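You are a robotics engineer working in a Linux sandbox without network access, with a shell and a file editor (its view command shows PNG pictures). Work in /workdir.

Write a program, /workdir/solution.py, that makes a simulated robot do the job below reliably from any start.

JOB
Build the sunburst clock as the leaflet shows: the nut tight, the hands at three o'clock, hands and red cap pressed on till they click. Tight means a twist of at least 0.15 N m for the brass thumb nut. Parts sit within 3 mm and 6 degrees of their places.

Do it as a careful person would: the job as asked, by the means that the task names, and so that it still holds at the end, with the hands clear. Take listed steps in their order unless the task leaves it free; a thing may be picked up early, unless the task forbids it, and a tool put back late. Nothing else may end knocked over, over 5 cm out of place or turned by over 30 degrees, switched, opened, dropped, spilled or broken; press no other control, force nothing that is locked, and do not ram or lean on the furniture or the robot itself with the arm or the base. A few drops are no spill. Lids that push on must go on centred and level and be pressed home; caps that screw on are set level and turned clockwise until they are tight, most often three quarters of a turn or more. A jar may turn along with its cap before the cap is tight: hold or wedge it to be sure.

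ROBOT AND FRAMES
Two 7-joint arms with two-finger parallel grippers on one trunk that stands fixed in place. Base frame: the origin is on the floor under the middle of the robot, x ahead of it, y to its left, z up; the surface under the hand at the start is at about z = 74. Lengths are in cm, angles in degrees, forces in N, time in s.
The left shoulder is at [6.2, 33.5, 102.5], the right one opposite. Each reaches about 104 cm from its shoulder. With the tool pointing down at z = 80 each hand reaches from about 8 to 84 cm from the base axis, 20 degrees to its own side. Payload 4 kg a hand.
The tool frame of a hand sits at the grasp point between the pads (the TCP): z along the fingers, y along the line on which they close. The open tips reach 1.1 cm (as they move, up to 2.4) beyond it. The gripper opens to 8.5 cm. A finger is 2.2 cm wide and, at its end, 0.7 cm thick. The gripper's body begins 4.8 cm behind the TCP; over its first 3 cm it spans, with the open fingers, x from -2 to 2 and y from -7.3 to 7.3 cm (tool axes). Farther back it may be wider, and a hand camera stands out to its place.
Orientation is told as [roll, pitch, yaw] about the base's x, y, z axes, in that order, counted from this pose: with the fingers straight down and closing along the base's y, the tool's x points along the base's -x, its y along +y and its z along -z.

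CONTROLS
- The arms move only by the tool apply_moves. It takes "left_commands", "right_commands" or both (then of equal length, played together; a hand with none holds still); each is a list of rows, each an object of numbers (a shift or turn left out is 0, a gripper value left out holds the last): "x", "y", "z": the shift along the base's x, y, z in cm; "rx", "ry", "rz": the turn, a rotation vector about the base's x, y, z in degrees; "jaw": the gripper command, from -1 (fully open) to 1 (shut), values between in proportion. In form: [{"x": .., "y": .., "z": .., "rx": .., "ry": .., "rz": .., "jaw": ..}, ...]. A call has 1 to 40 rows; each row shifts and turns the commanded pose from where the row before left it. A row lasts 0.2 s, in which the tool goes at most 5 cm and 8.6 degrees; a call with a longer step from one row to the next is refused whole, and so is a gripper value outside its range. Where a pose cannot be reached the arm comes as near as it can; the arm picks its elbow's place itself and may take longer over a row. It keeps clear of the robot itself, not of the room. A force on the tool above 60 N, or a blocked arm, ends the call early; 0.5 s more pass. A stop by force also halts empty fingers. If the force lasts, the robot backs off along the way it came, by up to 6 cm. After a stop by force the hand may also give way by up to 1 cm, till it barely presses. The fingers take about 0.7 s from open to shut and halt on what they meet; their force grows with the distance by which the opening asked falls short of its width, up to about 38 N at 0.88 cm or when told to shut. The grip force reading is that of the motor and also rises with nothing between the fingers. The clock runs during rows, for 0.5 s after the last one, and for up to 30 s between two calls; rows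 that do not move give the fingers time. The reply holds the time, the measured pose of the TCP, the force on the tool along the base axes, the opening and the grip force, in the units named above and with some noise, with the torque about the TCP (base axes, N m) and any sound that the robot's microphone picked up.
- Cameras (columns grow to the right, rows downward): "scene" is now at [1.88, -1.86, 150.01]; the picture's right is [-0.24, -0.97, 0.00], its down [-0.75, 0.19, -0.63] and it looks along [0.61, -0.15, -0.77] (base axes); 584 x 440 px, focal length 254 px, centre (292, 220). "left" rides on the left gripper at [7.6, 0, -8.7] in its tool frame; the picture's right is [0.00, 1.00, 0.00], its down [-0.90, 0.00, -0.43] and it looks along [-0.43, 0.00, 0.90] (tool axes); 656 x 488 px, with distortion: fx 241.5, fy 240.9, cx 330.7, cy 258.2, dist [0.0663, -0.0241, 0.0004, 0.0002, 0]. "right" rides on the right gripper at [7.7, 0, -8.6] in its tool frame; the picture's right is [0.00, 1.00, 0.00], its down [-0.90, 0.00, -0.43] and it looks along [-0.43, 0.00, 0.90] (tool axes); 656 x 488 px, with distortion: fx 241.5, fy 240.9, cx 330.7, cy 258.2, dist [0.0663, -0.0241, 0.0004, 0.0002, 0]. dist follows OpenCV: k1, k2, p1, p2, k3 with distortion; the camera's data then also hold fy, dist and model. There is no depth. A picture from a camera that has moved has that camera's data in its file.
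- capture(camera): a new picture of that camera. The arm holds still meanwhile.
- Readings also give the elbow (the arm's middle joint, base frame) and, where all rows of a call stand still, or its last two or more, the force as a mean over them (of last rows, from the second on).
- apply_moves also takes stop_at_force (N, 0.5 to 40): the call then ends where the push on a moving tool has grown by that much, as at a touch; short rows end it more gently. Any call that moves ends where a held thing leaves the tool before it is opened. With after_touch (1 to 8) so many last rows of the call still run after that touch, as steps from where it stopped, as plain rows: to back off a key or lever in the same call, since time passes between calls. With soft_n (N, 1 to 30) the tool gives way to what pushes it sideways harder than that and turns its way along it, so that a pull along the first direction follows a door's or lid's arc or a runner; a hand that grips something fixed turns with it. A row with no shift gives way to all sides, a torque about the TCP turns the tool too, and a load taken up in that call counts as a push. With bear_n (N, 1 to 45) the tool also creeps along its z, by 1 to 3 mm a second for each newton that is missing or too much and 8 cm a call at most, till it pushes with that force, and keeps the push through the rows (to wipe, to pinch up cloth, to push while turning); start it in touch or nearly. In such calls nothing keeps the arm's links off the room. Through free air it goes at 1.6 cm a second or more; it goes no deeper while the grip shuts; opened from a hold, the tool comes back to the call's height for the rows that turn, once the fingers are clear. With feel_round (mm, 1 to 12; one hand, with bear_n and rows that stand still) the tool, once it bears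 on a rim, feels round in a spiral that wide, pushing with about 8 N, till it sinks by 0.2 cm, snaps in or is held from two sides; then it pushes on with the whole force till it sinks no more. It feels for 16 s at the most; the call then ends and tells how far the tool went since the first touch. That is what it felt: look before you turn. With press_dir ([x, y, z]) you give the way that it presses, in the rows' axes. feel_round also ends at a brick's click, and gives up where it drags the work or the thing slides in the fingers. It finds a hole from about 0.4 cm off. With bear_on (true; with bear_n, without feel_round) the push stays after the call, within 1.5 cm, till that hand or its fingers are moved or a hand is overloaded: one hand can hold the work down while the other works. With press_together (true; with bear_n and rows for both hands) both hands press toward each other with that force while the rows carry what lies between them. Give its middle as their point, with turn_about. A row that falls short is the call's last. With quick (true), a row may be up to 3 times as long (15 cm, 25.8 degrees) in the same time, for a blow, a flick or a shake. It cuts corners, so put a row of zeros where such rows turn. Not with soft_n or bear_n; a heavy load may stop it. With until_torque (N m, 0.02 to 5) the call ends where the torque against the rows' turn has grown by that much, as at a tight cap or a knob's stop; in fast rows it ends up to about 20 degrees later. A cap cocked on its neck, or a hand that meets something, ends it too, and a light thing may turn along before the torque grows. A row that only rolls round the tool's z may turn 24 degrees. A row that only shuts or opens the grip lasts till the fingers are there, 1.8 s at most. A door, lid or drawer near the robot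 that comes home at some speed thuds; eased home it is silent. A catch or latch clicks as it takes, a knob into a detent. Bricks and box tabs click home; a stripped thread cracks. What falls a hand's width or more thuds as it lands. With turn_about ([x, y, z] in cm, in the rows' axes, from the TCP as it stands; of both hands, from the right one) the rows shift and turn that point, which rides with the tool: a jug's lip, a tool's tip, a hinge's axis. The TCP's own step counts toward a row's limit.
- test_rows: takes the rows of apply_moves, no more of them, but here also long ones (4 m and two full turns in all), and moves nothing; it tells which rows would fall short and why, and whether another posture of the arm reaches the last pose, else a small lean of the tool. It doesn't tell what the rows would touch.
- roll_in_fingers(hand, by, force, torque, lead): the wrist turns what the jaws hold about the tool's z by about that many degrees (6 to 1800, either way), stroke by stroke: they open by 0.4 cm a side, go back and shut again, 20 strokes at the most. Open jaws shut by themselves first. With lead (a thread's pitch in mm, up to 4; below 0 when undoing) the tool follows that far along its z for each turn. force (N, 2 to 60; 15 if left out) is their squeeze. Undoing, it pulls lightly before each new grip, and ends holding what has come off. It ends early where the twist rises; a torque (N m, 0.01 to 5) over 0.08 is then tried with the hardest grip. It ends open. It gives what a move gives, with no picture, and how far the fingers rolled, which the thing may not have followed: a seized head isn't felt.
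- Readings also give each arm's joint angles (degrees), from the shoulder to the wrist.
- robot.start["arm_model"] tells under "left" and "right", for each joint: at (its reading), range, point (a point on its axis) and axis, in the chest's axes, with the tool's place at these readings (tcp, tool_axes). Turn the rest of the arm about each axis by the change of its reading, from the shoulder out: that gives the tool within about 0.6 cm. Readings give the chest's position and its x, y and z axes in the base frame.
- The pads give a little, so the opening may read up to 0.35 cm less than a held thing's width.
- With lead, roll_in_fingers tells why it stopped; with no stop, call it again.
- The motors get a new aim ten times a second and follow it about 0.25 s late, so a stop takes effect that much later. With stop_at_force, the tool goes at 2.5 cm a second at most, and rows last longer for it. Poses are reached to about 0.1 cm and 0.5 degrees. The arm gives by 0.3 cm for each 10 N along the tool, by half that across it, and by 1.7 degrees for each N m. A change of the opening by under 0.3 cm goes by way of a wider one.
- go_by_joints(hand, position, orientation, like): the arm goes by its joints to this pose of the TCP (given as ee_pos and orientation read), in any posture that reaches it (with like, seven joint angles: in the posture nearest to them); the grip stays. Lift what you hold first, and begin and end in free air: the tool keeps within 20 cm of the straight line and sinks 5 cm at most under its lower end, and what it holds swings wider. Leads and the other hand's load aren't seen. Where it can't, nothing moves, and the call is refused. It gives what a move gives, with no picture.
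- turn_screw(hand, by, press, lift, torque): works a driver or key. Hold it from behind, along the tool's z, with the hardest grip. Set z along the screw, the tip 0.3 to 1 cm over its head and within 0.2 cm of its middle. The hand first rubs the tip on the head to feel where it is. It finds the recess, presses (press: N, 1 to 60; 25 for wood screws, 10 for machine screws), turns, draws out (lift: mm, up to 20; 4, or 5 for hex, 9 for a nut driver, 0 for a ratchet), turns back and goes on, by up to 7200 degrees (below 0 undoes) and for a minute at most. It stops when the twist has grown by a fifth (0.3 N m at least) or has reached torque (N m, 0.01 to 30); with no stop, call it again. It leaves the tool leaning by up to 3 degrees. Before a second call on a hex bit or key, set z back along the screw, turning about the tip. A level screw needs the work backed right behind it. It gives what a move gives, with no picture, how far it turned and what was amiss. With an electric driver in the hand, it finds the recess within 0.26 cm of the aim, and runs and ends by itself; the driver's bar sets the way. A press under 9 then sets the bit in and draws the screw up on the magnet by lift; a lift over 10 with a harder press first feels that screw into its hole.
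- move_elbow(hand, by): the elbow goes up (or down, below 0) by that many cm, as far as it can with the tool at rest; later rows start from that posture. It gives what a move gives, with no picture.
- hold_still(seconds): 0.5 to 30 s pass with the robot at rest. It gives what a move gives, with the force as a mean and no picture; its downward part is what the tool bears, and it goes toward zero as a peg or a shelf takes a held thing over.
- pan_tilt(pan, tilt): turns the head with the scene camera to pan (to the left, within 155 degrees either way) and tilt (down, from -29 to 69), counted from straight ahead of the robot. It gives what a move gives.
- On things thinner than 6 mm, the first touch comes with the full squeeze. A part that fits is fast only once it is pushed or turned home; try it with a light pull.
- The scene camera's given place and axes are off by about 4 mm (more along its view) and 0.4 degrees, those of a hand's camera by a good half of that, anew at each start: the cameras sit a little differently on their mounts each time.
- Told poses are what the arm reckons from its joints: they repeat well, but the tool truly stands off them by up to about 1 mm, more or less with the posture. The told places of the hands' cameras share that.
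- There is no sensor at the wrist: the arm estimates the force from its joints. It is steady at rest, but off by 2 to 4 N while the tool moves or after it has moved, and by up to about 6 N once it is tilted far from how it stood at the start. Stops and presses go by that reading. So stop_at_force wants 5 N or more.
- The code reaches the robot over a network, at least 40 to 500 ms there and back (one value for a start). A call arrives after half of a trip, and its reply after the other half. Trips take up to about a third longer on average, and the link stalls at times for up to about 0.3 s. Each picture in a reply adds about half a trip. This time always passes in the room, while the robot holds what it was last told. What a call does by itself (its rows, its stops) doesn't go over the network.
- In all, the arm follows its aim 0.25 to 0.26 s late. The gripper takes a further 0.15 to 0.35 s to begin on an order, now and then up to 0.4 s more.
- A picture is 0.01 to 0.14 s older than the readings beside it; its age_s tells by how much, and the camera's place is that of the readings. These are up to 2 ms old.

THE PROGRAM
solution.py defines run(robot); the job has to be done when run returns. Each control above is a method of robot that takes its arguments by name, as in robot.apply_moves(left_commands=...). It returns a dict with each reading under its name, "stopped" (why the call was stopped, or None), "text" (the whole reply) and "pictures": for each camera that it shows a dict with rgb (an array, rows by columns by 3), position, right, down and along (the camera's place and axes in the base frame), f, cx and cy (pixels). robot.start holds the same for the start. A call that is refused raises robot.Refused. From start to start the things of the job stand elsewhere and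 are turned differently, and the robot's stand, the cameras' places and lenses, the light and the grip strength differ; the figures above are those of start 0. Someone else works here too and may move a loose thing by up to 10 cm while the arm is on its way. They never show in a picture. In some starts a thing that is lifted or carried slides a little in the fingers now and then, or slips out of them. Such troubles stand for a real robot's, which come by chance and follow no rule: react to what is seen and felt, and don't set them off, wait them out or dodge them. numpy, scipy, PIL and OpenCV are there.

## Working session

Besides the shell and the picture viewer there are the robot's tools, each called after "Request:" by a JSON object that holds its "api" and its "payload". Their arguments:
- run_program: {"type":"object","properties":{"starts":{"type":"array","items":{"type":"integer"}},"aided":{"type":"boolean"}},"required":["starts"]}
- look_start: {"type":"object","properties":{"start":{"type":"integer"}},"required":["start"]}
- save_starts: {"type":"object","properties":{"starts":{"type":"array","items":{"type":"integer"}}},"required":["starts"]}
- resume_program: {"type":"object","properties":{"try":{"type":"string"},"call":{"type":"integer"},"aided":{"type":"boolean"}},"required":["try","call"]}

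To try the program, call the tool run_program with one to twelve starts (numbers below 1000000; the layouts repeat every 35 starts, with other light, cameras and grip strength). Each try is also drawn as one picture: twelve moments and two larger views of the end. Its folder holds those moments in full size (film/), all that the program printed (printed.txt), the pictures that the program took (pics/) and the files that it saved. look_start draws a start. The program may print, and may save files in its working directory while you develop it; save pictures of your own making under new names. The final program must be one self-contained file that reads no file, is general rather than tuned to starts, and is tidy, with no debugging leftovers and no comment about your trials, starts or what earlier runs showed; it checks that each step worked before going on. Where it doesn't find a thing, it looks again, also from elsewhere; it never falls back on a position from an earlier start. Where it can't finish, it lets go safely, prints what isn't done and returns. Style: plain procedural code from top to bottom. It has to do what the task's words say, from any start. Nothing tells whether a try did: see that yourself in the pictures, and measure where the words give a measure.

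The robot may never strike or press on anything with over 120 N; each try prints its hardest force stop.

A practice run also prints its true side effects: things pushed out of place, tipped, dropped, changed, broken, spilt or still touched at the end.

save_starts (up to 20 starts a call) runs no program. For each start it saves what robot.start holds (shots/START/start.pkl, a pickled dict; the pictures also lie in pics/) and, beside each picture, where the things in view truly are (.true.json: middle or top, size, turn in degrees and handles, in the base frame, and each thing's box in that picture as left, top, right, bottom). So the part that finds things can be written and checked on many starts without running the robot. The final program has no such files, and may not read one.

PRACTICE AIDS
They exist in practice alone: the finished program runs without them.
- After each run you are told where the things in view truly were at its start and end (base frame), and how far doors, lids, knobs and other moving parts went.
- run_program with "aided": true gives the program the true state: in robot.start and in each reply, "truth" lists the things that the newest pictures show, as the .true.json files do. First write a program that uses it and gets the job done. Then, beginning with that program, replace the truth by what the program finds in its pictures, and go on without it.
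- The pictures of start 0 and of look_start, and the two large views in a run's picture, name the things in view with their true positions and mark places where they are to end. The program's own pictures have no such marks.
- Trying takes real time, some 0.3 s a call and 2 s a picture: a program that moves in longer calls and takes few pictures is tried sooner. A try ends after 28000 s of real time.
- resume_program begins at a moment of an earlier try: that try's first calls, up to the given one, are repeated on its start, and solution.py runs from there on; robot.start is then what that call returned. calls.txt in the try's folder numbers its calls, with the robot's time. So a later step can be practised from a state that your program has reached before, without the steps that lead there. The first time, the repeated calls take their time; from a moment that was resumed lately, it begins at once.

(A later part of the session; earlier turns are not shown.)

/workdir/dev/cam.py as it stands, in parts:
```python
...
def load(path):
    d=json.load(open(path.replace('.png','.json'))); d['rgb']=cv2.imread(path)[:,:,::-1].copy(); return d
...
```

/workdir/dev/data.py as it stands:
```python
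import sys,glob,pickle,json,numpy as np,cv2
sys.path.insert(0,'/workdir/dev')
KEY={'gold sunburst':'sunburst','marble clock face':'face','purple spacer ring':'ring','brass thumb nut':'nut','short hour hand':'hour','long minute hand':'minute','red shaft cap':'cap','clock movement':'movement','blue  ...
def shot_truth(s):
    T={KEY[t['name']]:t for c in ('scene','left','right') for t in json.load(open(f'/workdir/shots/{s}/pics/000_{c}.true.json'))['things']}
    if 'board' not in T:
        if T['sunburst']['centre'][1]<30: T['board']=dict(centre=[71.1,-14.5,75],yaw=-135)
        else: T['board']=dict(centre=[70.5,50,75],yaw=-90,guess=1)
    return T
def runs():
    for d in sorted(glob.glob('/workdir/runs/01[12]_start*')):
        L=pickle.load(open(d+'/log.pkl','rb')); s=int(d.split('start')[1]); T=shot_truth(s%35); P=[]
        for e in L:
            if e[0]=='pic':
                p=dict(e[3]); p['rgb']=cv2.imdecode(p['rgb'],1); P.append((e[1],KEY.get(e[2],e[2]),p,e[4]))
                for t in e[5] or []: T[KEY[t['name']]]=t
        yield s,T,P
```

View /workdir/dev/a.png

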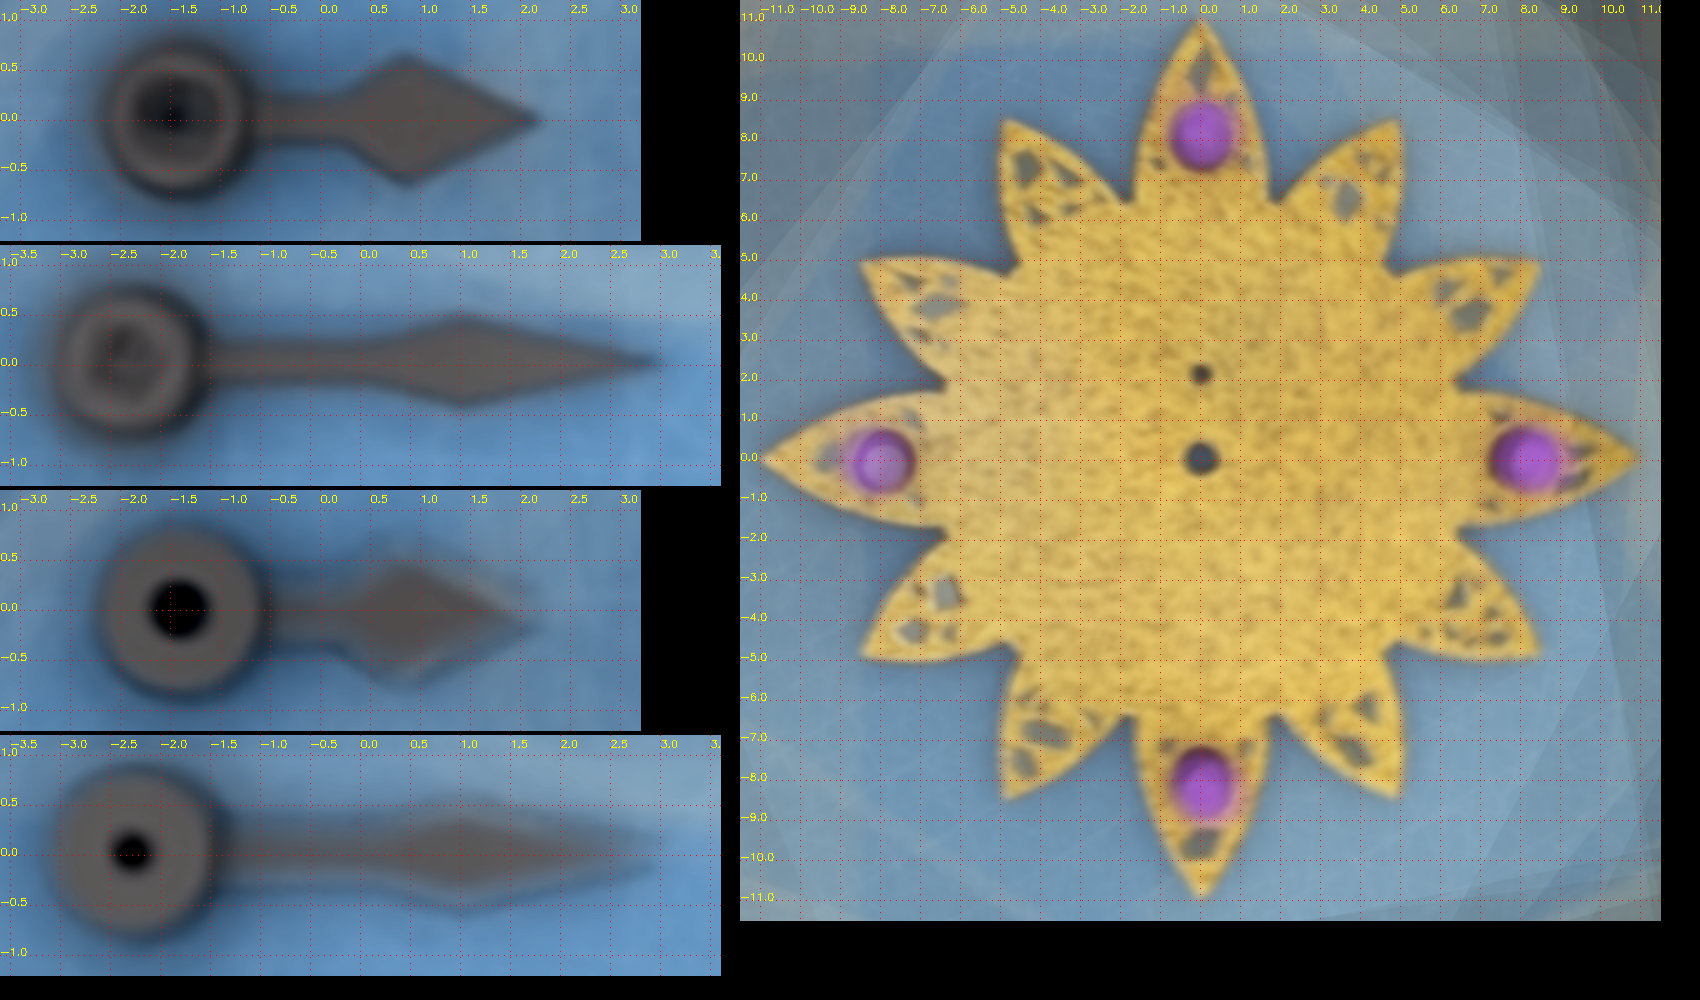

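View /workdir/dev/b.png

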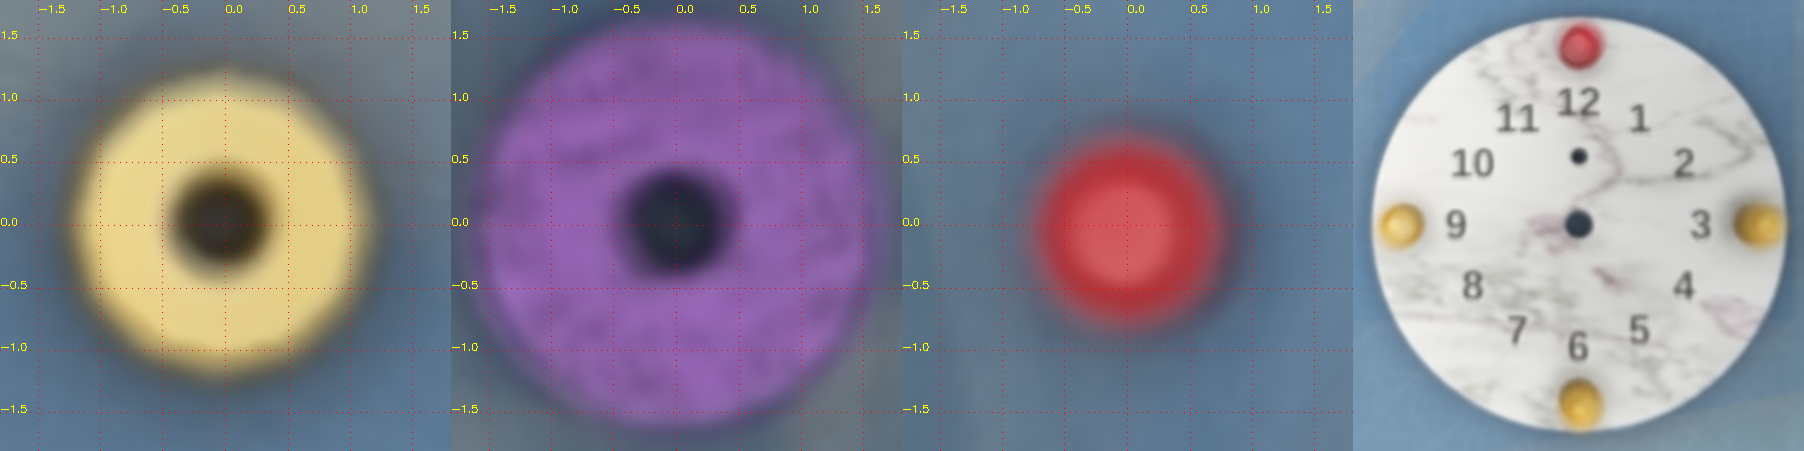

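```bash
cd /workdir; grep -v PIC runs/008_start14/printed.txt | cut -c1-260 | tail -14; echo; grep -v PIC runs/009_start14/printed.txt | cut -c1-230 | head -24; tail -12 runs/009_start14/solution.py; grep -n "roll_in" runs/008_start14/solution.py
```

```text
right_grip_width: 8.51
right_gripper_force: 0.0
right_joint angles: [45.2, 22.1, -0.4, 88.6, 0.1, 69.3, 134.3]
right_elbow: [17.48, -22.09, 141.51]
chest position: [-0.01, -0.0, 102.48]
chest axes: [[1.0, 0.0, 0.0], [0.0, 1.0, 0.0], [0.0, 0.0, 1.0]]
head pan, tilt: [34.7, 52.2]
fingers rolled: 360.0
strokes: 4
roll [62.43, 39.96, 81.18] [-0.1, -0.3, 89.6] F [-1.2, 0.9, 0.2] M [-0.27, -0.1, 0.07] w 3.56 0.1 q7 80.4 t 162.6 {'fingers rolled': 360.0, 'strokes': 4}
roll [62.45, 39.98, 81.09] [-0.2, -0.7, 89.6] F [-0.1, 0.0, 0.3] M [-0.12, -0.08, 0.04] w 3.56 0.1 q7 81.4 t 195.4 {'fingers rolled': 360.0, 'strokes': 4}
roll [62.5, 39.97, 80.95] [-0.7, -0.6, 89.2] F [-0.1, 0.3, -0.1] M [-0.14, 0.04, 0.04] w 3.56 0.0 q7 82.3 t 228.3 {'fingers rolled': 360.0, 'strokes': 4}
roll [62.49, 39.95, 80.97] [-0.9, -1.0, 89.4] F [-0.1, 0.4, 0.7] M [-0.19, 0.15, 0.05] w 3.56 0.0 q7 81.9 t 261.2 {'fingers rolled': 360.0, 'strokes': 4}
roll [62.44, 39.99, 81.06] [-1.3, -0.2, 138.3] F [-1.1, 0.5, 0.6] M [-0.22, -0.33, -0.13] w 3.56 0.1 q7 41.4 t 288.6 {'stopped': 'the twist at the wrist rose to the torque asked for', 'fingers rolled': 181.0, 'strokes': 4}

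go [62.47 40.03 81.  ] 193 [62.43, 40.06, 80.98] [-0.1, 0.0, -166.5] F [0.6, 0.1, 0.0] M [-0.24, -0.01, 0.01] w 3.56 0.1 q7 -3.4 t 291.2 {}
jaw [62.44, 40.04, 81.01] [-0.1, 0.0, -166.6] F [0.7, 0.1, -0.3] M [-0.23, 0.09, 0.01] w 2.38 30.8 q7 -3.3 t 292.6 {}
still [62.44, 40.03, 81.01] [-0.1, 0.0, -166.6] F [0.9, 0.3, -0.1] M [-0.27, 0.08, 0.0] w 2.38 30.8 q7 -3.3 t 294.4 {}
go [62.47 40.03 81.  ] 190 [62.44, 40.01, 81.01] [-0.1, 0.0, -169.3] F [0.7, -0.2, -0.2] M [-0.25, 0.02, 0.18] w 2.38 30.2 q7 -1.1 t 295.4 {}
go [62.47 40.03 81.  ] 187 [62.45, 40.01, 81.01] [-0.1, 0.1, -172.2] F [1.3, 0.6, -0.5] M [-0.21, -0.03, 0.22] w 2.38 30.2 q7 1.2 t 296.4 {}
-91.0
go [62.47 40.03 81.  ] 184 [62.45, 40.01, 81.01] [-0.1, 0.1, -175.2] F [1.2, 0.9, -1.1] M [-0.36, 0.05, 0.35] w 2.41 30.6 q7 3.8 t 297.9 {}
go [62.47 40.03 81.  ] 181 [62.45, 40.01, 81.01] [-0.2, 0.1, -178.4] F [1.0, 0.7, -0.1] M [-0.43, 0.13, 0.21] w 2.41 30.8 q7 6.4 t 298.9 {}
-91.0
go [62.47 40.03 81.  ] 178 [62.46, 40.02, 80.99] [-0.2, 0.0, 178.8] F [0.8, 0.8, 0.1] M [-0.28, 0.11, 0.22] w 2.41 31.1 q7 8.7 t 300.3 {}
go [62.47 40.03 81.  ] 175 [62.47, 40.02, 80.99] [-0.2, 0.1, 175.5] F [0.2, -0.2, 0.0] M [-0.11, -0.09, 0.23] w 2.41 30.1 q7 11.4 t 301.3 {}
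-91.0
go [62.47 40.03 81.  ] 172 [62.47, 40.02, 81.0] [-0.3, 0.1, 172.4] F [0.4, 0.5, 0.4] M [-0.21, -0.07, 0.11] w 2.38 31.0 q7 13.9 t 302.7 {}
go [62.47 40.03 81.  ] 169 [62.48, 40.02, 81.0] [-0.3, 0.1, 169.5] F [0.0, 0.9, 0.8] M [-0.33, -0.13, 0.05] w 2.38 30.8 q7 16.3 t 303.7 {}
-91.0
go [62.47 40.03 81.  ] 166 [62.48, 40.02, 81.0] [-0.3, 0.1, 166.7] F [0.6, 0.6, 1.2] M [-0.23, 0.14, 0.02] w 2.31 30.9 q7 18.6 t 305.2 {}
go [62.47 40.03 81.  ] 163 [62.46, 40.03, 81.0] [-0.2, -0.2, 163.8] F [-0.2, 0.5, 0.5] M [-0.19, 0.03, 0.05] w 2.31 30.5 q7 21.0 t 306.2 {}
-91.0
go [62.47 40.03 81.  ] 160 [62.48, 40.03, 81.0] [0.0, 0.1, 160.7] F [0.2, -0.2, 0.5] M [-0.22, 0.01, 0.14] w 2.38 30.9 q7 23.8 t 307.6 {}
go [62.47 40.03 81.  ] 157 [62.48, 40.03, 81.0] [-0.1, 0.1, 157.8] F [0.3, 0.0, 0.4] M [-0.28, 0.07, 0.2] w 2.38 30.5 q7 26.2 t 308.6 {}
-91.0
go [62.47 40.03 81.  ] 154 [62.48, 40.03, 81.0] [-0.1, 0.1, 154.9] F [0.2, 0.1, 0.5] M [-0.16, 0.02, 0.09] w 2.38 30.8 q7 28.6 t 310.1 {}
go [62.47 40.03 81.  ] 151 [62.49, 40.02, 81.0] [-0.2, 0.1, 151.8] F [1.5, 0.2, 0.1] M [-0.2, 0.13, 0.05] w 2.41 31.1 q7 31.0 t 311.1 {}
-91.0
        if S.r['stopped']: sync(); break
def jaw(w): send([{'jaw':1-w/4.25}],'jaw')
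def cap(tag,name=None):
    r=S.robot.capture(camera=S.h); upd(r)
    t=S.truth.get(name); print('PIC',tag,t and (t['centre'],t['yaw'],t['tilt']))
def run(robot):
    init(robot,'left'); name='brass thumb nut'
    go([62.47,40.03,81.0],S.yaw+55); 
    jaw(0); S.r=robot.hold_still(seconds=1); show('still')
    for i in range(24):
        go(S.p,S.yaw-3); 
        if i%2: cap('turn',name); print(S.truth['clock movement']['yaw'])
45:        S.r=robot.roll_in_fingers(hand='left',by=360,force=15,torque=0.2,lead=1.0); show('roll'); 
```

```bash
cd /workdir; mkdir -p dev/src; cat > dev/src/a_head.py <<'E'
"""Build the sunburst clock in the leaflet's order.

Lengths are in cm, angles in degrees. A pose is a 4x4 matrix in the robot's base frame.
The frame of a part sits under its hole, with z up and y towards twelve o'clock.
The grid printed on the project board serves to locate the hand cameras exactly.
"""
from types import SimpleNamespace

import cv2
import numpy as np
from scipy import ndimage
from scipy.optimize import least_squares
from scipy.spatial.transform import Rotation

S = SimpleNamespace()  # what is known of the robot and the table


class Trouble(Exception):
    """A step did not work out."""


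# ---------------------------------------------------------------- poses

DOWN = np.diag([-1.0, 1.0, -1.0])


def wrap(angle, middle=0.0):
    return (angle - middle + 180) % 360 - 180 + middle


def unit(v):
    return v / np.maximum(np.linalg.norm(v, axis=-1, keepdims=True), 1e-9)


def ramp(value, low, high):
    return np.clip((value - low) / (high - low), 0, 1)


def turn(vector):
    return Rotation.from_rotvec(vector, degrees=True).as_matrix()


def turn_of(axes):
    return Rotation.from_matrix(axes).as_rotvec(degrees=True)


def pose(axes, place):
    T = np.eye(4)
    T[:3, :3], T[:3, 3] = axes, place
    return T


def level_pose(x, y, z, yaw=0.0):
    return pose(turn([0, 0, yaw]), [x, y, z])


def raised(T, height):
    return level_pose(0, 0, height) @ T


def nudged(T, step, pivot):
    """T turned by step[3:] about the pivot, then shifted by step[:3]."""
    R = turn(step[3:])
    return pose(R, pivot - R @ pivot + step[:3]) @ T


def inverse(T):
    return np.linalg.inv(T)


def apply(T, points):
    return np.asarray(points, float) @ T[:3, :3].T + T[:3, 3]


def yaw_of(T):
    return np.degrees(np.arctan2(T[1, 0] - T[0, 1], T[0, 0] + T[1, 1]))


def tilt_of(T):
    return np.degrees(np.arccos(np.clip(T[2, 2], -1, 1)))


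def apart(A, B):
    """Level distance between two poses."""
    return np.linalg.norm(A[:2, 3] - B[:2, 3])


# ---------------------------------------------------------------- the kit

TABLE_TOP = 74.0
BOARD_TOP = 74.8
BOARD_HALF = np.array([42.0, 16.5])
BOARD_HUE = np.array([0.73, 1.0, 1.21])  # red, green and blue of the board in white light
CRADLE = level_pose(0, 2, 0)  # in the frame of the board, whose y points to the leaflet
SPINDLE = 6.95  # height of the shaft's tip over the board
PIN = 2.1  # the locating pin stands this far from the shaft, towards twelve
PITCH = 0.125
QUARTERS = np.array([[0, 1], [1, 0], [0, -1], [-1, 0]])


def circle(radius, z, x=0.0, y=0.0):
    a = np.radians(np.arange(0, 360, 10))
    return np.c_[x + radius * np.cos(a), y + radius * np.sin(a), np.full(len(a), z)]


def drum(radius, bottom, top, x=0.0, y=0.0):
    return np.r_[circle(radius, bottom, x, y), circle(radius, top, x, y)]


def petals():
    t = np.linspace(0, 1, 7)
    rim = []
    for i in range(12):
        along, half = 6.4 + t * (3.4 if i % 3 else 4.6), 1.7 * (1 - t ** 1.7)
        petal = np.c_[np.r_[along, along[-2:0:-1]], np.r_[-half, half[-2:0:-1]], np.full(12, 0.5)]
        rim.append(petal @ turn([0, 0, 30 * i]).T)
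    return np.vstack(rim)


def kit_part(title, colour, radius, height, seat, hole, **more):
    """A round part; the other parts add to this.

    shapes: (kind, colour, points) that outline it; marks: (colour, weight, points) that tell
    how it is turned; bumps: (x, y, radius, top) of what stands in the fingers' way;
    handles: where the fingers take it, and width: how wide it is there.
    """
    part = SimpleNamespace(title=title, colour=colour, radius=radius, height=height, seat=seat,
                           shapes=[("solid", colour, drum(radius, 0, height))], marks=[],
                           bumps=[(0, 0, radius, height)], handles=[(0, 0, 0)], width=2 * radius,
                           span=radius, plate=False, pointer=None)
    vars(part).update(more)
    if hole:
        part.shapes.append(("hole", colour, circle(hole, height)))
    return part


def kit_plate(title, colour, radius, seat, rim, stud_ring, stud_radius, stud_colours):
    studs = stud_ring * QUARTERS
    span = np.linalg.norm(rim[:, :2], axis=1).max()
    shapes = [("flat", colour, rim), ("hole", colour, circle(0.27, 0.5, 0, PIN))]
    shapes += [("solid", c, drum(stud_radius, 0.5, 1.5, *s)) for c, s in zip(stud_colours, studs)]
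    marks = [(c, 0.25, circle(0.3, 1.2, *s)[::9]) for c, s in zip(stud_colours, studs)]
    return kit_part(title, colour, radius, 0.5, seat, 0.44, shapes=shapes, marks=marks, span=span,
                    bumps=[(0, 0, span, 0.5)] + [(*s, stud_radius, 1.7) for s in studs],
                    handles=[(*s, 0.5) for s in studs], width=2 * stud_radius, plate=True)


def kit_hand(title, seat, hole, pointer, blade):
    """blade: pairs of distance from the hole and half width."""
    R = turn([0, 0, pointer])
    along, half = np.array(blade).T
    rim = np.c_[np.r_[along, along[::-1]], np.r_[-half, half[::-1]], np.full(2 * len(along), 0.12)]
    spine = np.c_[np.linspace(1.3, along[-1] - 0.7, 8), np.zeros(8), np.full(8, 0.12)]
    around = np.r_[spine + [0, 1.1, 0], spine - [0, 1.1, 0]]
    return kit_part(title, "dark", 0.8, 0.8, seat, hole, span=along[-1], pointer=pointer,
                    shapes=[("solid", "dark", drum(0.8, 0, 0.8)), ("open", "dark", rim @ R.T)],
                    marks=[("dark", 1, spine @ R.T), ("dark", -1, around @ R.T)],
                    bumps=[(0, 0, 0.8, 0.8)] + [(*p[:2], 0.7, 0.15) for p in spine[1::2] @ R.T])


def kit_movement():
    corners = 2.8 * np.array([[1, 1], [-1, 1], [-1, -1], [1, -1]])
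    case = np.r_[np.c_[corners, np.full(4, 1.2)], np.c_[corners, np.full(4, 1.6)]]
    shapes = [("solid", "dark", case), ("solid", "brass", drum(0.385, 1.7, 4.5)),
              ("solid", "brass", drum(0.17, 5.5, 6.7))]
    return kit_part("movement", "dark", 2.8, 1.6, 0, 0, shapes=shapes, span=5.5,
                    bumps=[(0, 0, 5.3, 1.6), (0, PIN, 0.25, 3.0), (0, 0, 0.4, SPINDLE)])


PARTS = {
    "movement": kit_movement(),
    "sunburst": kit_plate("gold sunburst", "brass", 7.5, 1.6, petals(), 8.0, 0.8, ["purple"] * 4),
    "face": kit_plate("clock face", "white", 6.4, 2.1, circle(6.4, 0.5), 5.4, 0.64,
                      ["red", "gold", "gold", "gold"]),
    "ring": kit_part("purple ring", "purple", 1.6, 0.8, 2.6, 0.44),
    "nut": kit_part("thumb nut", "brass", 1.19, 0.9, 3.4, 0.4),
    "hour": kit_hand("hour hand", 4.55, 0.3, 0, [(0.9, 0.26), (1.65, 0.26), (2.27, 0.66), (3.62, 0.03)]),
    "minute": kit_hand("minute hand", 5.45, 0.2, 90, [(0.9, 0.23), (2.4, 0.23), (3.3, 0.43), (5.27, 0.03)]),
    "cap": kit_part("red cap", "red", 0.75, 1.2, 6.33, 0,
                    shapes=[("solid", "red", np.r_[drum(0.75, 0, 0.9), circle(0.44, 1.2)])]),
}
ORDER = ["sunburst", "face", "ring", "nut", "hour", "minute", "cap"]


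E
cat > dev/src/b_see.py <<'E'
# ---------------------------------------------------------------- pictures

def make_view(picture):
    u, _, v = np.linalg.svd(np.array([picture["right"], picture["down"], picture["along"]], float))
    return SimpleNamespace(camera=pose((u @ v).T, picture["position"]), tool=None, width=None,
                           focal=np.array([picture["f"], picture.get("fy", picture["f"])]),
                           centre=np.array([picture["cx"], picture["cy"]]),
                           dist=np.array(picture.get("dist", np.zeros(5)), float),
                           rgb=cv2.GaussianBlur(np.asarray(picture["rgb"], np.float32), (0, 0), 0.6))


def project(view, points):
    q = (points - view.camera[:3, 3]) @ view.camera[:3, :3]
    x, y = (np.clip(q[..., i] / np.maximum(q[..., 2], 1e-3), -1.8, 1.8) for i in (0, 1))
    k, r2 = view.dist, x * x + y * y
    gain = 1 + r2 * (k[0] + r2 * (k[1] + r2 * k[4]))
    u = x * gain + 2 * k[2] * x * y + k[3] * (r2 + 2 * x * x)
    v = y * gain + 2 * k[3] * x * y + k[2] * (r2 + 2 * y * y)
    return np.where((r2 < 3)[..., None], np.stack([u, v], -1) * view.focal + view.centre, -1e3)


def sample(image, pixels):
    grid = pixels.reshape(len(pixels), -1, 2).astype(np.float32)
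    values = cv2.remap(image, grid[..., 0], grid[..., 1], cv2.INTER_LINEAR)
    return values.reshape(pixels.shape[:-1] + image.shape[2:])


def tip_length(width):
    """How far the finger tips reach beyond the grasp point."""
    return np.interp(width, [2.1, 2.9, 4.25, 6.4, 8.5], [2.4, 2.34, 2.2, 1.77, 1.08])


def in_sight(view, points):
    """Which points are in the picture and not behind the gripper."""
    pixels = project(view, points)
    seen = ((pixels > 6) & (pixels < np.array(view.rgb.shape[1::-1]) - 7)).all(-1)
    if view.tool is not None:
        to_tool = inverse(view.tool)
        eye, q = apply(to_tool, view.camera[:3, 3]), apply(to_tool, points)
        for x in (1.2, 0.4, -0.4, -1.2):
            share = (eye[0] - x) / np.maximum(eye[0] - q[..., 0], 1e-6)
            y = np.abs(eye[1] + share * (q[..., 1] - eye[1])) - view.width / 2
            back = tip_length(view.width) - eye[2] - share * (q[..., 2] - eye[2])
            finger = (back > -0.15) & (y > -0.12 - 0.3 * np.maximum(back - 3.5, 0)) & (y < 1.1 + 1.2 * back)
            seen &= (share >= 1) | ~(finger | (back > tip_length(view.width) + 3.2))
    return seen


def board_raster(step, half, z=0.0):
    x, y = np.meshgrid(np.arange(-half[0], half[0] + 0.01, step), np.arange(-half[1], half[1] + 0.01, step))
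    return apply(S.board, np.stack([x, y, np.full_like(x, z)], -1))


def sort_colours(view):
    """Balance the picture on the board's blue and rate each pixel for the colours of the kit."""
    spots = board_raster(1.0, BOARD_HALF - 1)
    colours = sample(view.rgb, project(view, spots))[in_sight(view, spots)]
    colours = colours[colours[:, 1] > 1.08 * colours[:, 0] + 3]
    light = np.median(colours[:, 1]) if len(colours) > 20 else 150.0
    colours = colours[colours.max(1) < 245]
    gain = BOARD_HUE / np.median(colours / colours[:, 1:2], 0) if len(colours) > 20 else np.ones(3)
    burnt = ramp(view.rgb.max(2), 243, 254)
    balanced = view.rgb * (1 + (1 - burnt[..., None]) * (gain - 1))
    hue, sat, value = cv2.split(cv2.cvtColor(balanced.astype(np.float32), cv2.COLOR_RGB2HSV))
    sat = sat * value / (value + 6)

    def near(middle, half):
        return ramp(np.abs(wrap(hue, middle)), half + 6, half - 6)

    vivid = ramp(sat * (1 + 1.2 * burnt), 0.14, 0.26)
    warm = near(45, 22)
    gold = warm * ramp(sat, 0.48, 0.62)
    white = (1 - vivid) * ramp(value / light, 0.5, 0.95)
    glare = (1 - vivid) * ramp(value / min(1.6 * light, 250), 0.8, 1)
    tones = {"blue": near(200, 35) * vivid, "gold": gold, "white": white,
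             "wood": warm * vivid - gold * vivid,
             "brass": np.minimum(0.55 * warm * vivid + 0.45 * gold + glare, 1),
             "purple": near(283, 32) * ramp(sat, 0.15, 0.3),
             "red": near(355, 18) * ramp(sat, 0.2, 0.4),
             "dark": np.maximum((1 - vivid) * ramp(value / light, 1.7, 0.5), ramp(value / light, 0.3, 0.15))}
    view.tones = {colour: tone.astype(np.float32) for colour, tone in tones.items()}


# ---------------------------------------------------------------- fitting poses to pictures

def peak_of(curve, score):
    """For each row, the best index by score, and the curve's peak there to a fraction of a step."""
    rows, i = np.arange(len(curve)), score[:, 1:-1].argmax(1) + 1
    before, at, after = curve[rows, i - 1], curve[rows, i], curve[rows, i + 1]
    return i, np.clip(0.5 * (before - after) / np.minimum(before - 2 * at + after, -1e-9), -1, 1)


def fit_pose(find_marks, T, pivot, spread, reaches):
    """Move T so that its marks fall on what the pictures show; spread tells how far it may be off.

    find_marks(T, reach) lists (view, points, normals in the picture, gaps in pixels, weights).
    """
    total, prior = np.zeros(6), np.asarray(spread, float) ** -2
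    for reach in reaches:
        rows, gaps, weights = [np.zeros((0, 6))], [[]], [[]]
        for view, points, normals, gap, weight in find_marks(nudged(T, total, pivot), reach):
            pixels = project(view, points)
            slope = np.stack([((project(view, points + 0.01 * e) - pixels) * normals).sum(1) * 100
                              for e in np.eye(3)], 1)
            rows.append(np.c_[slope, np.radians(np.cross(points - pivot - total[:3], slope))])
            gaps.append(gap)
            weights.append(weight)
        J, gaps, weights = np.vstack(rows), np.concatenate(gaps), np.concatenate(weights)
        step = np.zeros(6)
        for scale in reach * np.array([1, 0.6, 0.4, 0.3, 0.3]):
            weighted = J.T * (2 * weights / (1 + ((J @ step - gaps) / scale) ** 2))
            step = np.linalg.solve(weighted @ J + np.diag(prior), weighted @ gaps - prior * total)
        total += step
    return nudged(T, total, pivot)


def grid_marks(view, board, reach):
    """Where the board's grid lines are seen, up to reach / 10 cm from where they are expected."""
    lines = [(x, y, 1, 0) for x in range(-40, 41, 2) for y in range(-14, 15, 2)]
    lines = np.array(lines + [(x, y, 0, 1) for x in range(-39, 40, 2) for y in range(-15, 16, 2)], float)
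    points = apply(board, np.c_[lines[:, :2], np.zeros(len(lines))])
    across = lines[:, 2:] @ board[:3, :2].T
    along = np.cross(board[:3, 2], across)
    pixels = project(view, points)
    normals = unit(project(view, points + 0.1 * along) - pixels)[:, ::-1] * [1, -1]
    zoom = ((project(view, points + 0.1 * across) - pixels) * normals).sum(1) * 10
    use = in_sight(view, points) & (np.abs(zoom) > 5)
    if not use.any():
        return []
    points, across, along, normals, zoom = (a[use] for a in (points, across, along, normals, zoom))
    offsets = np.linspace(-0.92, 0.92, 47)
    patch = project(view, points[:, None, None] + across[:, None, None] * offsets[:, None, None]
                    + along[:, None, None] * np.linspace(-0.7, 0.7, 7)[:, None])
    shade = np.log(sample(view.rgb, patch)[..., :2].sum(-1) + 5).mean(2)
    ridge = ndimage.gaussian_filter1d(shade, 1.1) - ndimage.gaussian_filter1d(shade, 4.5, mode="nearest")
    on_board = ndimage.minimum_filter1d(sample(view.tones["blue"], patch).mean(2), 11) > 0.6
    crest = ridge == ndimage.maximum_filter1d(ridge, 3)
    score = ridge * (on_board & crest & (np.abs(offsets) <= reach / 10))
    i, fraction = peak_of(ridge, score)
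    return [(view, points, normals, (offsets[i] + 0.04 * fraction) * zoom, 1.0 * (score.max(1) > 0.012))]


def locate_camera(view, spread):
    """Correct the camera's pose by the grid. Returns how many pieces of line agree with it."""
    seen = fit_pose(lambda T, reach: grid_marks(view, T, reach), S.board, view.camera[:3, 3],
                    [spread] * 3 + [1.5 * spread] * 3, (7, 4, 2) if spread > 0.3 else (5, 2))
    view.camera = S.board @ inverse(seen) @ view.camera
    return sum(weight[np.abs(gap) < 0.8].sum() for *_, gap, weight in grid_marks(view, S.board, 2))


def outline(view, T, kind, points):
    """Evenly spaced points on the outline of one shape, with their outward normals in the picture."""
    points = apply(T, points)
    if kind == "solid":
        points = points[cv2.convexHull(project(view, points).astype(np.float32), returnPoints=False).ravel()]
    points = np.r_[points, points[:1]]
    pixels = project(view, points)
    sides = np.diff(pixels, axis=0)
    outward = np.sign((pixels[:-1, 0] * sides[:, 1] - pixels[:-1, 1] * sides[:, 0]).sum())
    lengths = np.linalg.norm(sides, axis=1) + 1e-9
    ends = np.cumsum(lengths)
    total = ends[-2] if kind == "open" else ends[-1]
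    count = int(np.clip(total / 2.5, 8, 200))
    at = (np.arange(count) + 0.5) * total / count
    i = np.searchsorted(ends, at)
    spaced = points[i + 1] + ((ends[i] - at) / lengths[i])[:, None] * (points[i] - points[i + 1])
    return spaced, unit(sides[i])[:, ::-1] * [1, -1] * outward * (-1 if kind == "hole" else 1)


def edge_marks(views, shapes, T, reach):
    """For each shape and view, the edges found within reach pixels of the outline."""
    marks = []
    offsets = np.arange(-np.ceil(reach) - 3, np.ceil(reach) + 3.5)
    for view in views:
        for kind, colour, points in shapes:
            if not in_sight(view, apply(T, points)).any():
                continue
            points, normals = outline(view, T, kind, points)
            use = in_sight(view, points)
            if not use.any():
                continue
            points, normals = points[use], normals[use]
            patch = (project(view, points)[:, None, None] + normals[:, None, None] * offsets[:, None, None]
                     + (normals[:, ::-1] * [1, -1])[:, None, None] * np.array([[-1], [0], [1]]))
            rgb = sample(view.rgb, patch).mean(2)
            change = ndimage.gaussian_filter1d(rgb - 0.55 * rgb.mean(2, keepdims=True), 0.8, 1, 1, mode="nearest")
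            edge = np.linalg.norm(change, axis=2) / (rgb.mean((1, 2))[:, None] + 25)
            tone = sample(view.tones[colour], patch).mean(2)
            inner, outer = np.roll(tone, 2, 1), np.roll(tone, -2, 1)
            likely = np.clip(2.5 * (inner - outer), 0, 1) * 0.7 + 0.3 * ramp(inner, 0.1, 0.5)
            crest = edge == ndimage.maximum_filter1d(edge, 3)
            weight = np.tanh(edge / 0.06) * likely * crest * (np.abs(offsets) <= reach)
            i, fraction = peak_of(edge, weight * np.exp(-0.5 * (offsets / reach) ** 2))
            marks.append((view, points, normals, offsets[i] + fraction, weight[np.arange(len(i)), i]))
    return marks


def match(name, views, T):
    """How well the part at this pose agrees with the views, from 0 to 1, in the worst of them."""
    shapes = [shape for shape in PARTS[name].shapes if shape[0] != "hole"]
    scores = []
    for view in views:
        marks = edge_marks([view], shapes, T, 2)
        rated = [weight * np.exp(-0.5 * (gap / 1.2) ** 2) for *_, gap, weight in marks]
        count = sum(len(r) for r in rated)
        whole = sum(len(outline(view, T, kind, points)[0]) for kind, _, points in shapes) if count else 1
        scores.append(sum(r.sum() for r in rated) / max(count, 0.45 * whole))
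    return min(scores)


def refine(name, views, T, spread, reaches=(6, 4, 3, 2, 2)):
    """Fit the part's outline to the views. Returns its pose and how well it matches."""
    part = PARTS[name]
    T = fit_pose(lambda at, reach: edge_marks(views, part.shapes, at, reach), T,
                 apply(T, [0, 0, part.height / 2]), spread, reaches)
    return T, match(name, views, T)


LYING = (1, 1, 0.001, 0.01, 0.01, 15)  # spreads for a part that lies flat at a known height
FREE = (1, 1, 0.7, 20, 20, 20)


def best_yaw(name, view, T):
    """Turn the part about its own axis so that its marks fit the picture."""
    if not PARTS[name].marks:
        return T
    yaws = np.arange(0, 360, 3)
    axes = T[:3, :3] @ turn(yaws[:, None] * [0, 0, 1])
    score = 0
    for colour, weight, points in PARTS[name].marks:
        spots = np.einsum("nij,kj->nki", axes, points) + T[:3, 3]
        tone = sample(view.tones[colour], project(view, spots)) * in_sight(view, spots)
        score = score + weight * tone.mean(1)
    return T @ level_pose(0, 0, 0, yaws[ndimage.gaussian_filter1d(score, 1, mode="wrap").argmax()])


def quarter_turn(views, T, z, rate):
    """Turn T by quarters so that the pin's place rates best; also returns by how much it wins."""
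    scores = np.zeros(4)
    for view in views:
        for i, (x, y) in enumerate(PIN * QUARTERS):
            spots = apply(T, np.stack([circle(0.1, z, x, y), circle(0.55, z, x, y)]))
            scores[i] += rate(view, project(view, spots)) * in_sight(view, spots).all() / len(views)
    return T @ level_pose(0, 0, 0, -90 * scores.argmax()), np.diff(np.sort(scores))[-1]


def hole_darkness(view, pixels):
    middle, around = sample(view.rgb[..., 0], pixels).mean(1) + 10
    return 1 - middle / around


def pin_shine(view, pixels):
    return sample(view.tones["brass"], pixels)[0].mean()


def is_stud(name, T):
    """Whether what looks like a small part is a piece of a part that is known to lie there."""
    middle = apply(T, [0, 0, PARTS[name].height])
    others = [n for n in S.where if n != name and not PARTS[name].plate]
    spots = [apply(S.where[n], [x, y, top]) for n in others for x, y, radius, top in PARTS[n].bumps
             if PARTS[n].plate and radius < 1]
    return any(np.linalg.norm((spot - middle)[:2]) < 1.1 for spot in spots)


def detect(name, view, rest=BOARD_TOP):
    """Look for a part that lies about flat at the height rest. Returns its pose and its match."""
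    part, step = PARTS[name], 0.5 if PARTS[name].radius > 2 else 0.2
    spots = board_raster(step, BOARD_HALF + [9, 5], rest - BOARD_TOP + part.height)
    seen = in_sight(view, spots) & (np.linalg.norm(spots - view.camera[:3, 3], axis=-1) < 55)
    seen = seen.astype(np.float32)
    tone = sample(view.tones[part.colour], project(view, spots)) * seen
    inner = part.span - 1 if name == "sunburst" else part.radius + 0.45
    n = int((inner + 1) / step) + 1
    radius = step * np.hypot(*np.mgrid[-n:n + 1, -n:n + 1])
    contrast = 0
    for sign, kernel in ((1, radius < part.radius), (-1, (radius > inner) & (radius < inner + 1))):
        kernel = (kernel / kernel.sum()).astype(np.float32)
        sums = [cv2.filter2D(a, -1, kernel, borderType=cv2.BORDER_CONSTANT) for a in (tone, seen)]
        contrast = contrast + sign * sums[0] / np.maximum(sums[1], 0.7 if sign > 0 else 0.2)
    peaks = np.argwhere((contrast == ndimage.maximum_filter(contrast, n)) & (contrast > 0.12))
    peaks = sorted(peaks, key=lambda p: -contrast[tuple(p)])[:3 if part.radius > 2 else 8]
    rival = {"hour": "minute", "minute": "hour"}.get(name)
    best = None, 0.0
    for peak in peaks:
        start = level_pose(*spots[tuple(peak)][:2], rest, yaw_of(S.board))
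        T, score = refine(name, [view], best_yaw(name, view, start), LYING)
        if score > best[1] and not is_stud(name, T):
            if not rival or refine(rival, [view], best_yaw(rival, view, start), LYING)[1] < score:
                best = T, score
    return best


E
cat > dev/lib.py <<'E'
import glob
_ns={}
src=''.join(open(f).read() for f in sorted(glob.glob('/workdir/dev/src/[a-y]_*.py')))
exec(compile(src,'/workdir/dev/all.py','exec'),globals()); open('/workdir/dev/all.py','w').write(src)
from data import *
def true_pose(name,t):
    T=level_pose(*t['centre'][:2],t['centre'][2]-{'sunburst':.85,'face':.85,'movement':3.5}.get(name,PARTS[name].height/2),t['yaw'])
    return T@level_pose(*{'hour':(-1.4,0),'minute':(0,-2.25)}.get(name,(0,0)),0)
def board_pose(t):
    c=t['centre'][:2]
    if t['yaw']==-135: c=[71.086,-14.486]
    return level_pose(*c,74.8,t['yaw'])
def drawn(view,items,zoom=1,box=None):
    im=np.clip(view.rgb,0,255).astype(np.uint8)
    x0,y0,x1,y1=box or (0,0,im.shape[1],im.shape[0])
    im=cv2.warpAffine(im,np.array([[zoom,0,-x0*zoom],[0,zoom,-y0*zoom]],float),(int((x1-x0)*zoom),int((y1-y0)*zoom)),flags=cv2.INTER_CUBIC)
    for name,T in items:
        for v,P,n,g,w in edge_marks([view],PARTS[name].shapes,T,2):
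            u=project(view,P)
            for a,b,ww in zip(u,u+n*g[:,None],w):
                cv2.circle(im,tuple(np.round((a-[x0,y0])*zoom).astype(int).tolist()),1 if zoom>1.5 else 0,(0,255,0) if ww>0.5 else (255,255,0) if ww>0.2 else (255,0,0),-1)
    return im[::-1,::-1]
def crop(view,name,T,size=200,half=None):
    u=project(view,apply(T,[0,0,0.4])); h=half or (PARTS[name].span+1)*view.focal[0]/np.linalg.norm(T[:3,3]-view.camera[:3,3])
    return cv2.resize(drawn(view,[(name,T)],size/(2*h),(u[0]-h,u[1]-h,u[0]+h,u[1]+h)),(size,size))
def sheet(ims,cols,path='/workdir/dev/a.png'):
    h=max(i.shape[0] for i in ims); w=max(i.shape[1] for i in ims); W=np.zeros((h*((len(ims)+cols-1)//cols),w*cols,3),np.uint8)
    for k,i in enumerate(ims): W[h*(k//cols):h*(k//cols)+i.shape[0],w*(k%cols):w*(k%cols)+i.shape[1]]=i
    cv2.imwrite(path,W[:,:,::-1])
def label(im,t):
    im=np.ascontiguousarray(im); cv2.putText(im,t,(2,12),0,0.42,(0,0,0),3); cv2.putText(im,t,(2,12),0,0.42,(255,255,0),1); return im
E
cat > dev/t5.py <<'E'
from lib import *
import time
out=[]; t0=time.time(); grid=[]
for s,T,P in runs():
    S.board=board_pose(T['board']); S.where={n:true_pose(n,T[n]) for n in ('sunburst','face')}
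    for k,(h,tag,p,M) in enumerate(P):
        v=make_view(p); v.tool=M; v.width=8.5; sort_colours(v); c0=v.camera.copy(); n=locate_camera(v,0.4); grid.append((n,np.linalg.norm(v.camera[:3,3]-c0[:3,3]),s,k))
        for name in (ORDER if tag=='survey' else ['movement'] if tag=='cal' else [tag]):
            if name not in T: T[name]=dict(centre=[*apply(S.board,[0,2,0])[:2],78.3],yaw=T['board']['yaw'],tilt=0)
            G=true_pose(name,T[name]); E,q=detect(name,v)
            vis=in_sight(v,apply(G,circle(PARTS[name].radius,.5))).mean()*(np.linalg.norm(G[:3,3]-v.camera[:3,3])<50)
            err=apart(E,G) if E is not None else 99; dy=wrap(yaw_of(E)-yaw_of(G)) if E is not None else 0
            out.append((s,k,tag,name,vis,q,err,dy,T[name]['tilt']))
pickle.dump(out,open('/workdir/dev/t5.pkl','wb')); print('time',time.time()-t0)
grid.sort(); print('fewest grid',[(int(a),round(b,2),c,d) for a,b,c,d in grid[:6]],'largest corr',np.sort([g[1] for g in grid])[-5:].round(2))
for name in PARTS:
    for kind in ('close','survey'):
        R=[o for o in out if o[3]==name and (o[2]=='survey')==(kind=='survey')]
        if not R: continue
        good=[o for o in R if o[6]<1.2]; bad=[o for o in R if o[6]>=1.2]
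        print(name,kind,'n',len(good),'q',np.percentile([o[5] for o in good],[0,10,50]).round(2),'err',np.percentile([o[6] for o in good if not o[8]],[50,90,100]).round(2),'false q',np.sort([0]+[o[5] for o in bad])[-3:].round(2),'missed',[(o[0],o[1],round(o[4],1)) for o in bad if o[4]>0.7])
        if name in('face','hour','minute','sunburst'): print('   yaw',np.percentile([abs((o[7]+45)%90-45 if name=='sunburst' else o[7]) for o in good],[50,90,100]).round(1))
E
cd dev && python3 t5.py
```

```text
time 64.64323854446411
fewest grid [(0, np.float64(0.0), 1, 3), (0, np.float64(0.0), 1, 5), (0, np.float64(0.0), 1, 6), (0, np.float64(0.0), 1, 7), (0, np.float64(0.0), 1, 8), (0, np.float64(0.0), 1, 9)] largest corr [0.49 0.52 0.59 0.59 0.63]
movement close n 36 q [0.35 0.41 0.53] err [0.36 0.72 0.86] false q [0] missed []Traceback (most recent call last):
  File "/workdir/dev/t5.py", line 21, in <module>
    print(name,kind,'n',len(good),'q',np.percentile([o[5] for o in good],[0,10,50]).round(2),'err',np.percentile([o[6] for o in good if not o[8]],[50,90,100]).round(2),'false q',np.sort([0]+[o[5] for o in bad])[-3:].round(2),'missed',[(o[0],o[1],round(o[4],1)) for o in bad if o[4]>0.7])
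                                      ~~~~~~~~~~~~~^^^^^^^^^^^^^^^^^^^^^^^^^^^^^^^^
    return _quantile_unchecked(
        a, q, axis, out, overwrite_input, method, keepdims, weights)
    return _ureduce(a,
                    func=_quantile_ureduce_func,
    ...<5 lines>...
                    overwrite_input=overwrite_input,
                    method=method)
    r = func(a, **kwargs)
    result = _quantile(arr,
                       quantiles=q,
    ...<2 lines>...
                       out=out,
                       weights=wgt)
    slices_having_nans = np.isnan(arr[-1, ...])
                                  ~~~^^^^^^^^^
IndexError: index -1 is out of bounds for axis 0 with size 0
```

```bash
cd /workdir/dev; sed -i 's/np.abs(wrap(hue, middle))/np.abs(wrap(hue - middle))/' src/b_see.py; python3 t5.py
```

```text
time 86.13704323768616
fewest grid [(58, np.float64(0.06), 65, 13), (82, np.float64(0.2), 65, 14), (104, np.float64(0.57), 26, 11), (110, np.float64(0.38), 1, 14), (111, np.float64(0.33), 56, 13), (114, np.float64(0.31), 60, 15)] largest corr [0.67 0.68 0.69 0.69 0.72]
movement close n 36 q [0.57 0.62 0.74] err [0.06 0.09 0.11] false q [0] missed []
sunburst close n 24 q [0.59 0.61 0.65] err [0.11 0.16 0.19] false q [0] missed []
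   yaw [0.3 0.5 0.6]
sunburst survey n 12 q [0.68 0.69 0.71] err [0.1  0.18 0.19] false q [0.07 0.07 0.24] missed []
   yaw [0.3 0.5 0.5]
face close n 24 q [0.6  0.65 0.75] err [0.09 0.14 0.17] false q [0] missed []
   yaw [0.2 0.6 1.9]
face survey n 12 q [0.61 0.68 0.77] err [0.06 0.08 0.13] false q [0.06 0.07 0.1 ] missed []
   yaw [0.2 1.  1.3]
ring close n 24 q [0.59 0.73 0.81] err [0.11 0.18 0.21] false q [0] missed []
ring survey n 11 q [0.48 0.56 0.77] err [0.13 0.24 0.34] false q [0.29 0.34 0.4 ] missed []
nut close n 24 q [0.4  0.49 0.55] err [0.12 0.17 0.43] false q [0] missed []
nut survey n 11 q [0.51 0.54 0.59] err [0.08 0.37 0.54] false q [0.48 0.48 0.5 ] missed []
hour close n 24 q [0.66 0.75 0.78] err [0.06 0.09 0.1 ] false q [0] missed []
   yaw [0.4 0.6 0.6]
hour survey n 12 q [0.74 0.76 0.79] err [0.05 0.09 0.1 ] false q [0.51 0.53 0.54] missed []
   yaw [0.3 1.1 1.2]
minute close n 24 q [0.62 0.69 0.75] err [0.06 0.11 0.16] false q [0] missed []
   yaw [0.3 0.5 0.7]
minute survey n 12 q [0.69 0.72 0.76] err [0.07 0.13 0.14] false q [0.42 0.46 0.49] missed []
   yaw [0.3 0.7 0.8]
cap close n 24 q [0.69 0.71 0.76] err [0.09 0.16 0.18] false q [0] missed []
cap survey n 12 q [0.55 0.64 0.82] err [0.2  0.41 0.44] false q [0. 0. 0.] missed []
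```

```bash
cd /workdir/dev; cat > t6.py <<'E'
from lib import *
out=pickle.load(open('t5.pkl','rb'))
want=[]
for name in ORDER+['movement']:
    R=[o for o in out if o[3]==name]
    good=sorted([o for o in R if o[6]<1.2 and o[2]!='survey' and not o[8]],key=lambda o:o[5]); bad=sorted([o for o in R if o[6]>=1.2],key=lambda o:-o[5])
    want+=good[:2]+sorted(good,key=lambda o:-o[6])[:3]+(bad+good[::-1])[:3]
D={s:(T,P) for s,T,P in runs()}; ims=[]
for s,k,tag,name,*_ in want:
    T,P=D[s]; S.board=board_pose(T['board']); S.where={n:true_pose(n,T[n]) for n in ('sunburst','face')}
    h,tag,p,M=P[k]; v=make_view(p); v.tool=M; v.width=8.5; sort_colours(v); locate_camera(v,0.4); E,q=detect(name,v)
    if E is None: E=true_pose(name,T[name])
    ims.append(label(crop(v,name,E,220),f'{s}/{k} {name} q{q:.2f} e{_[2]:.2f}'))
sheet(ims,8)
E
python3 t6.py
```

```text
(no output)
```

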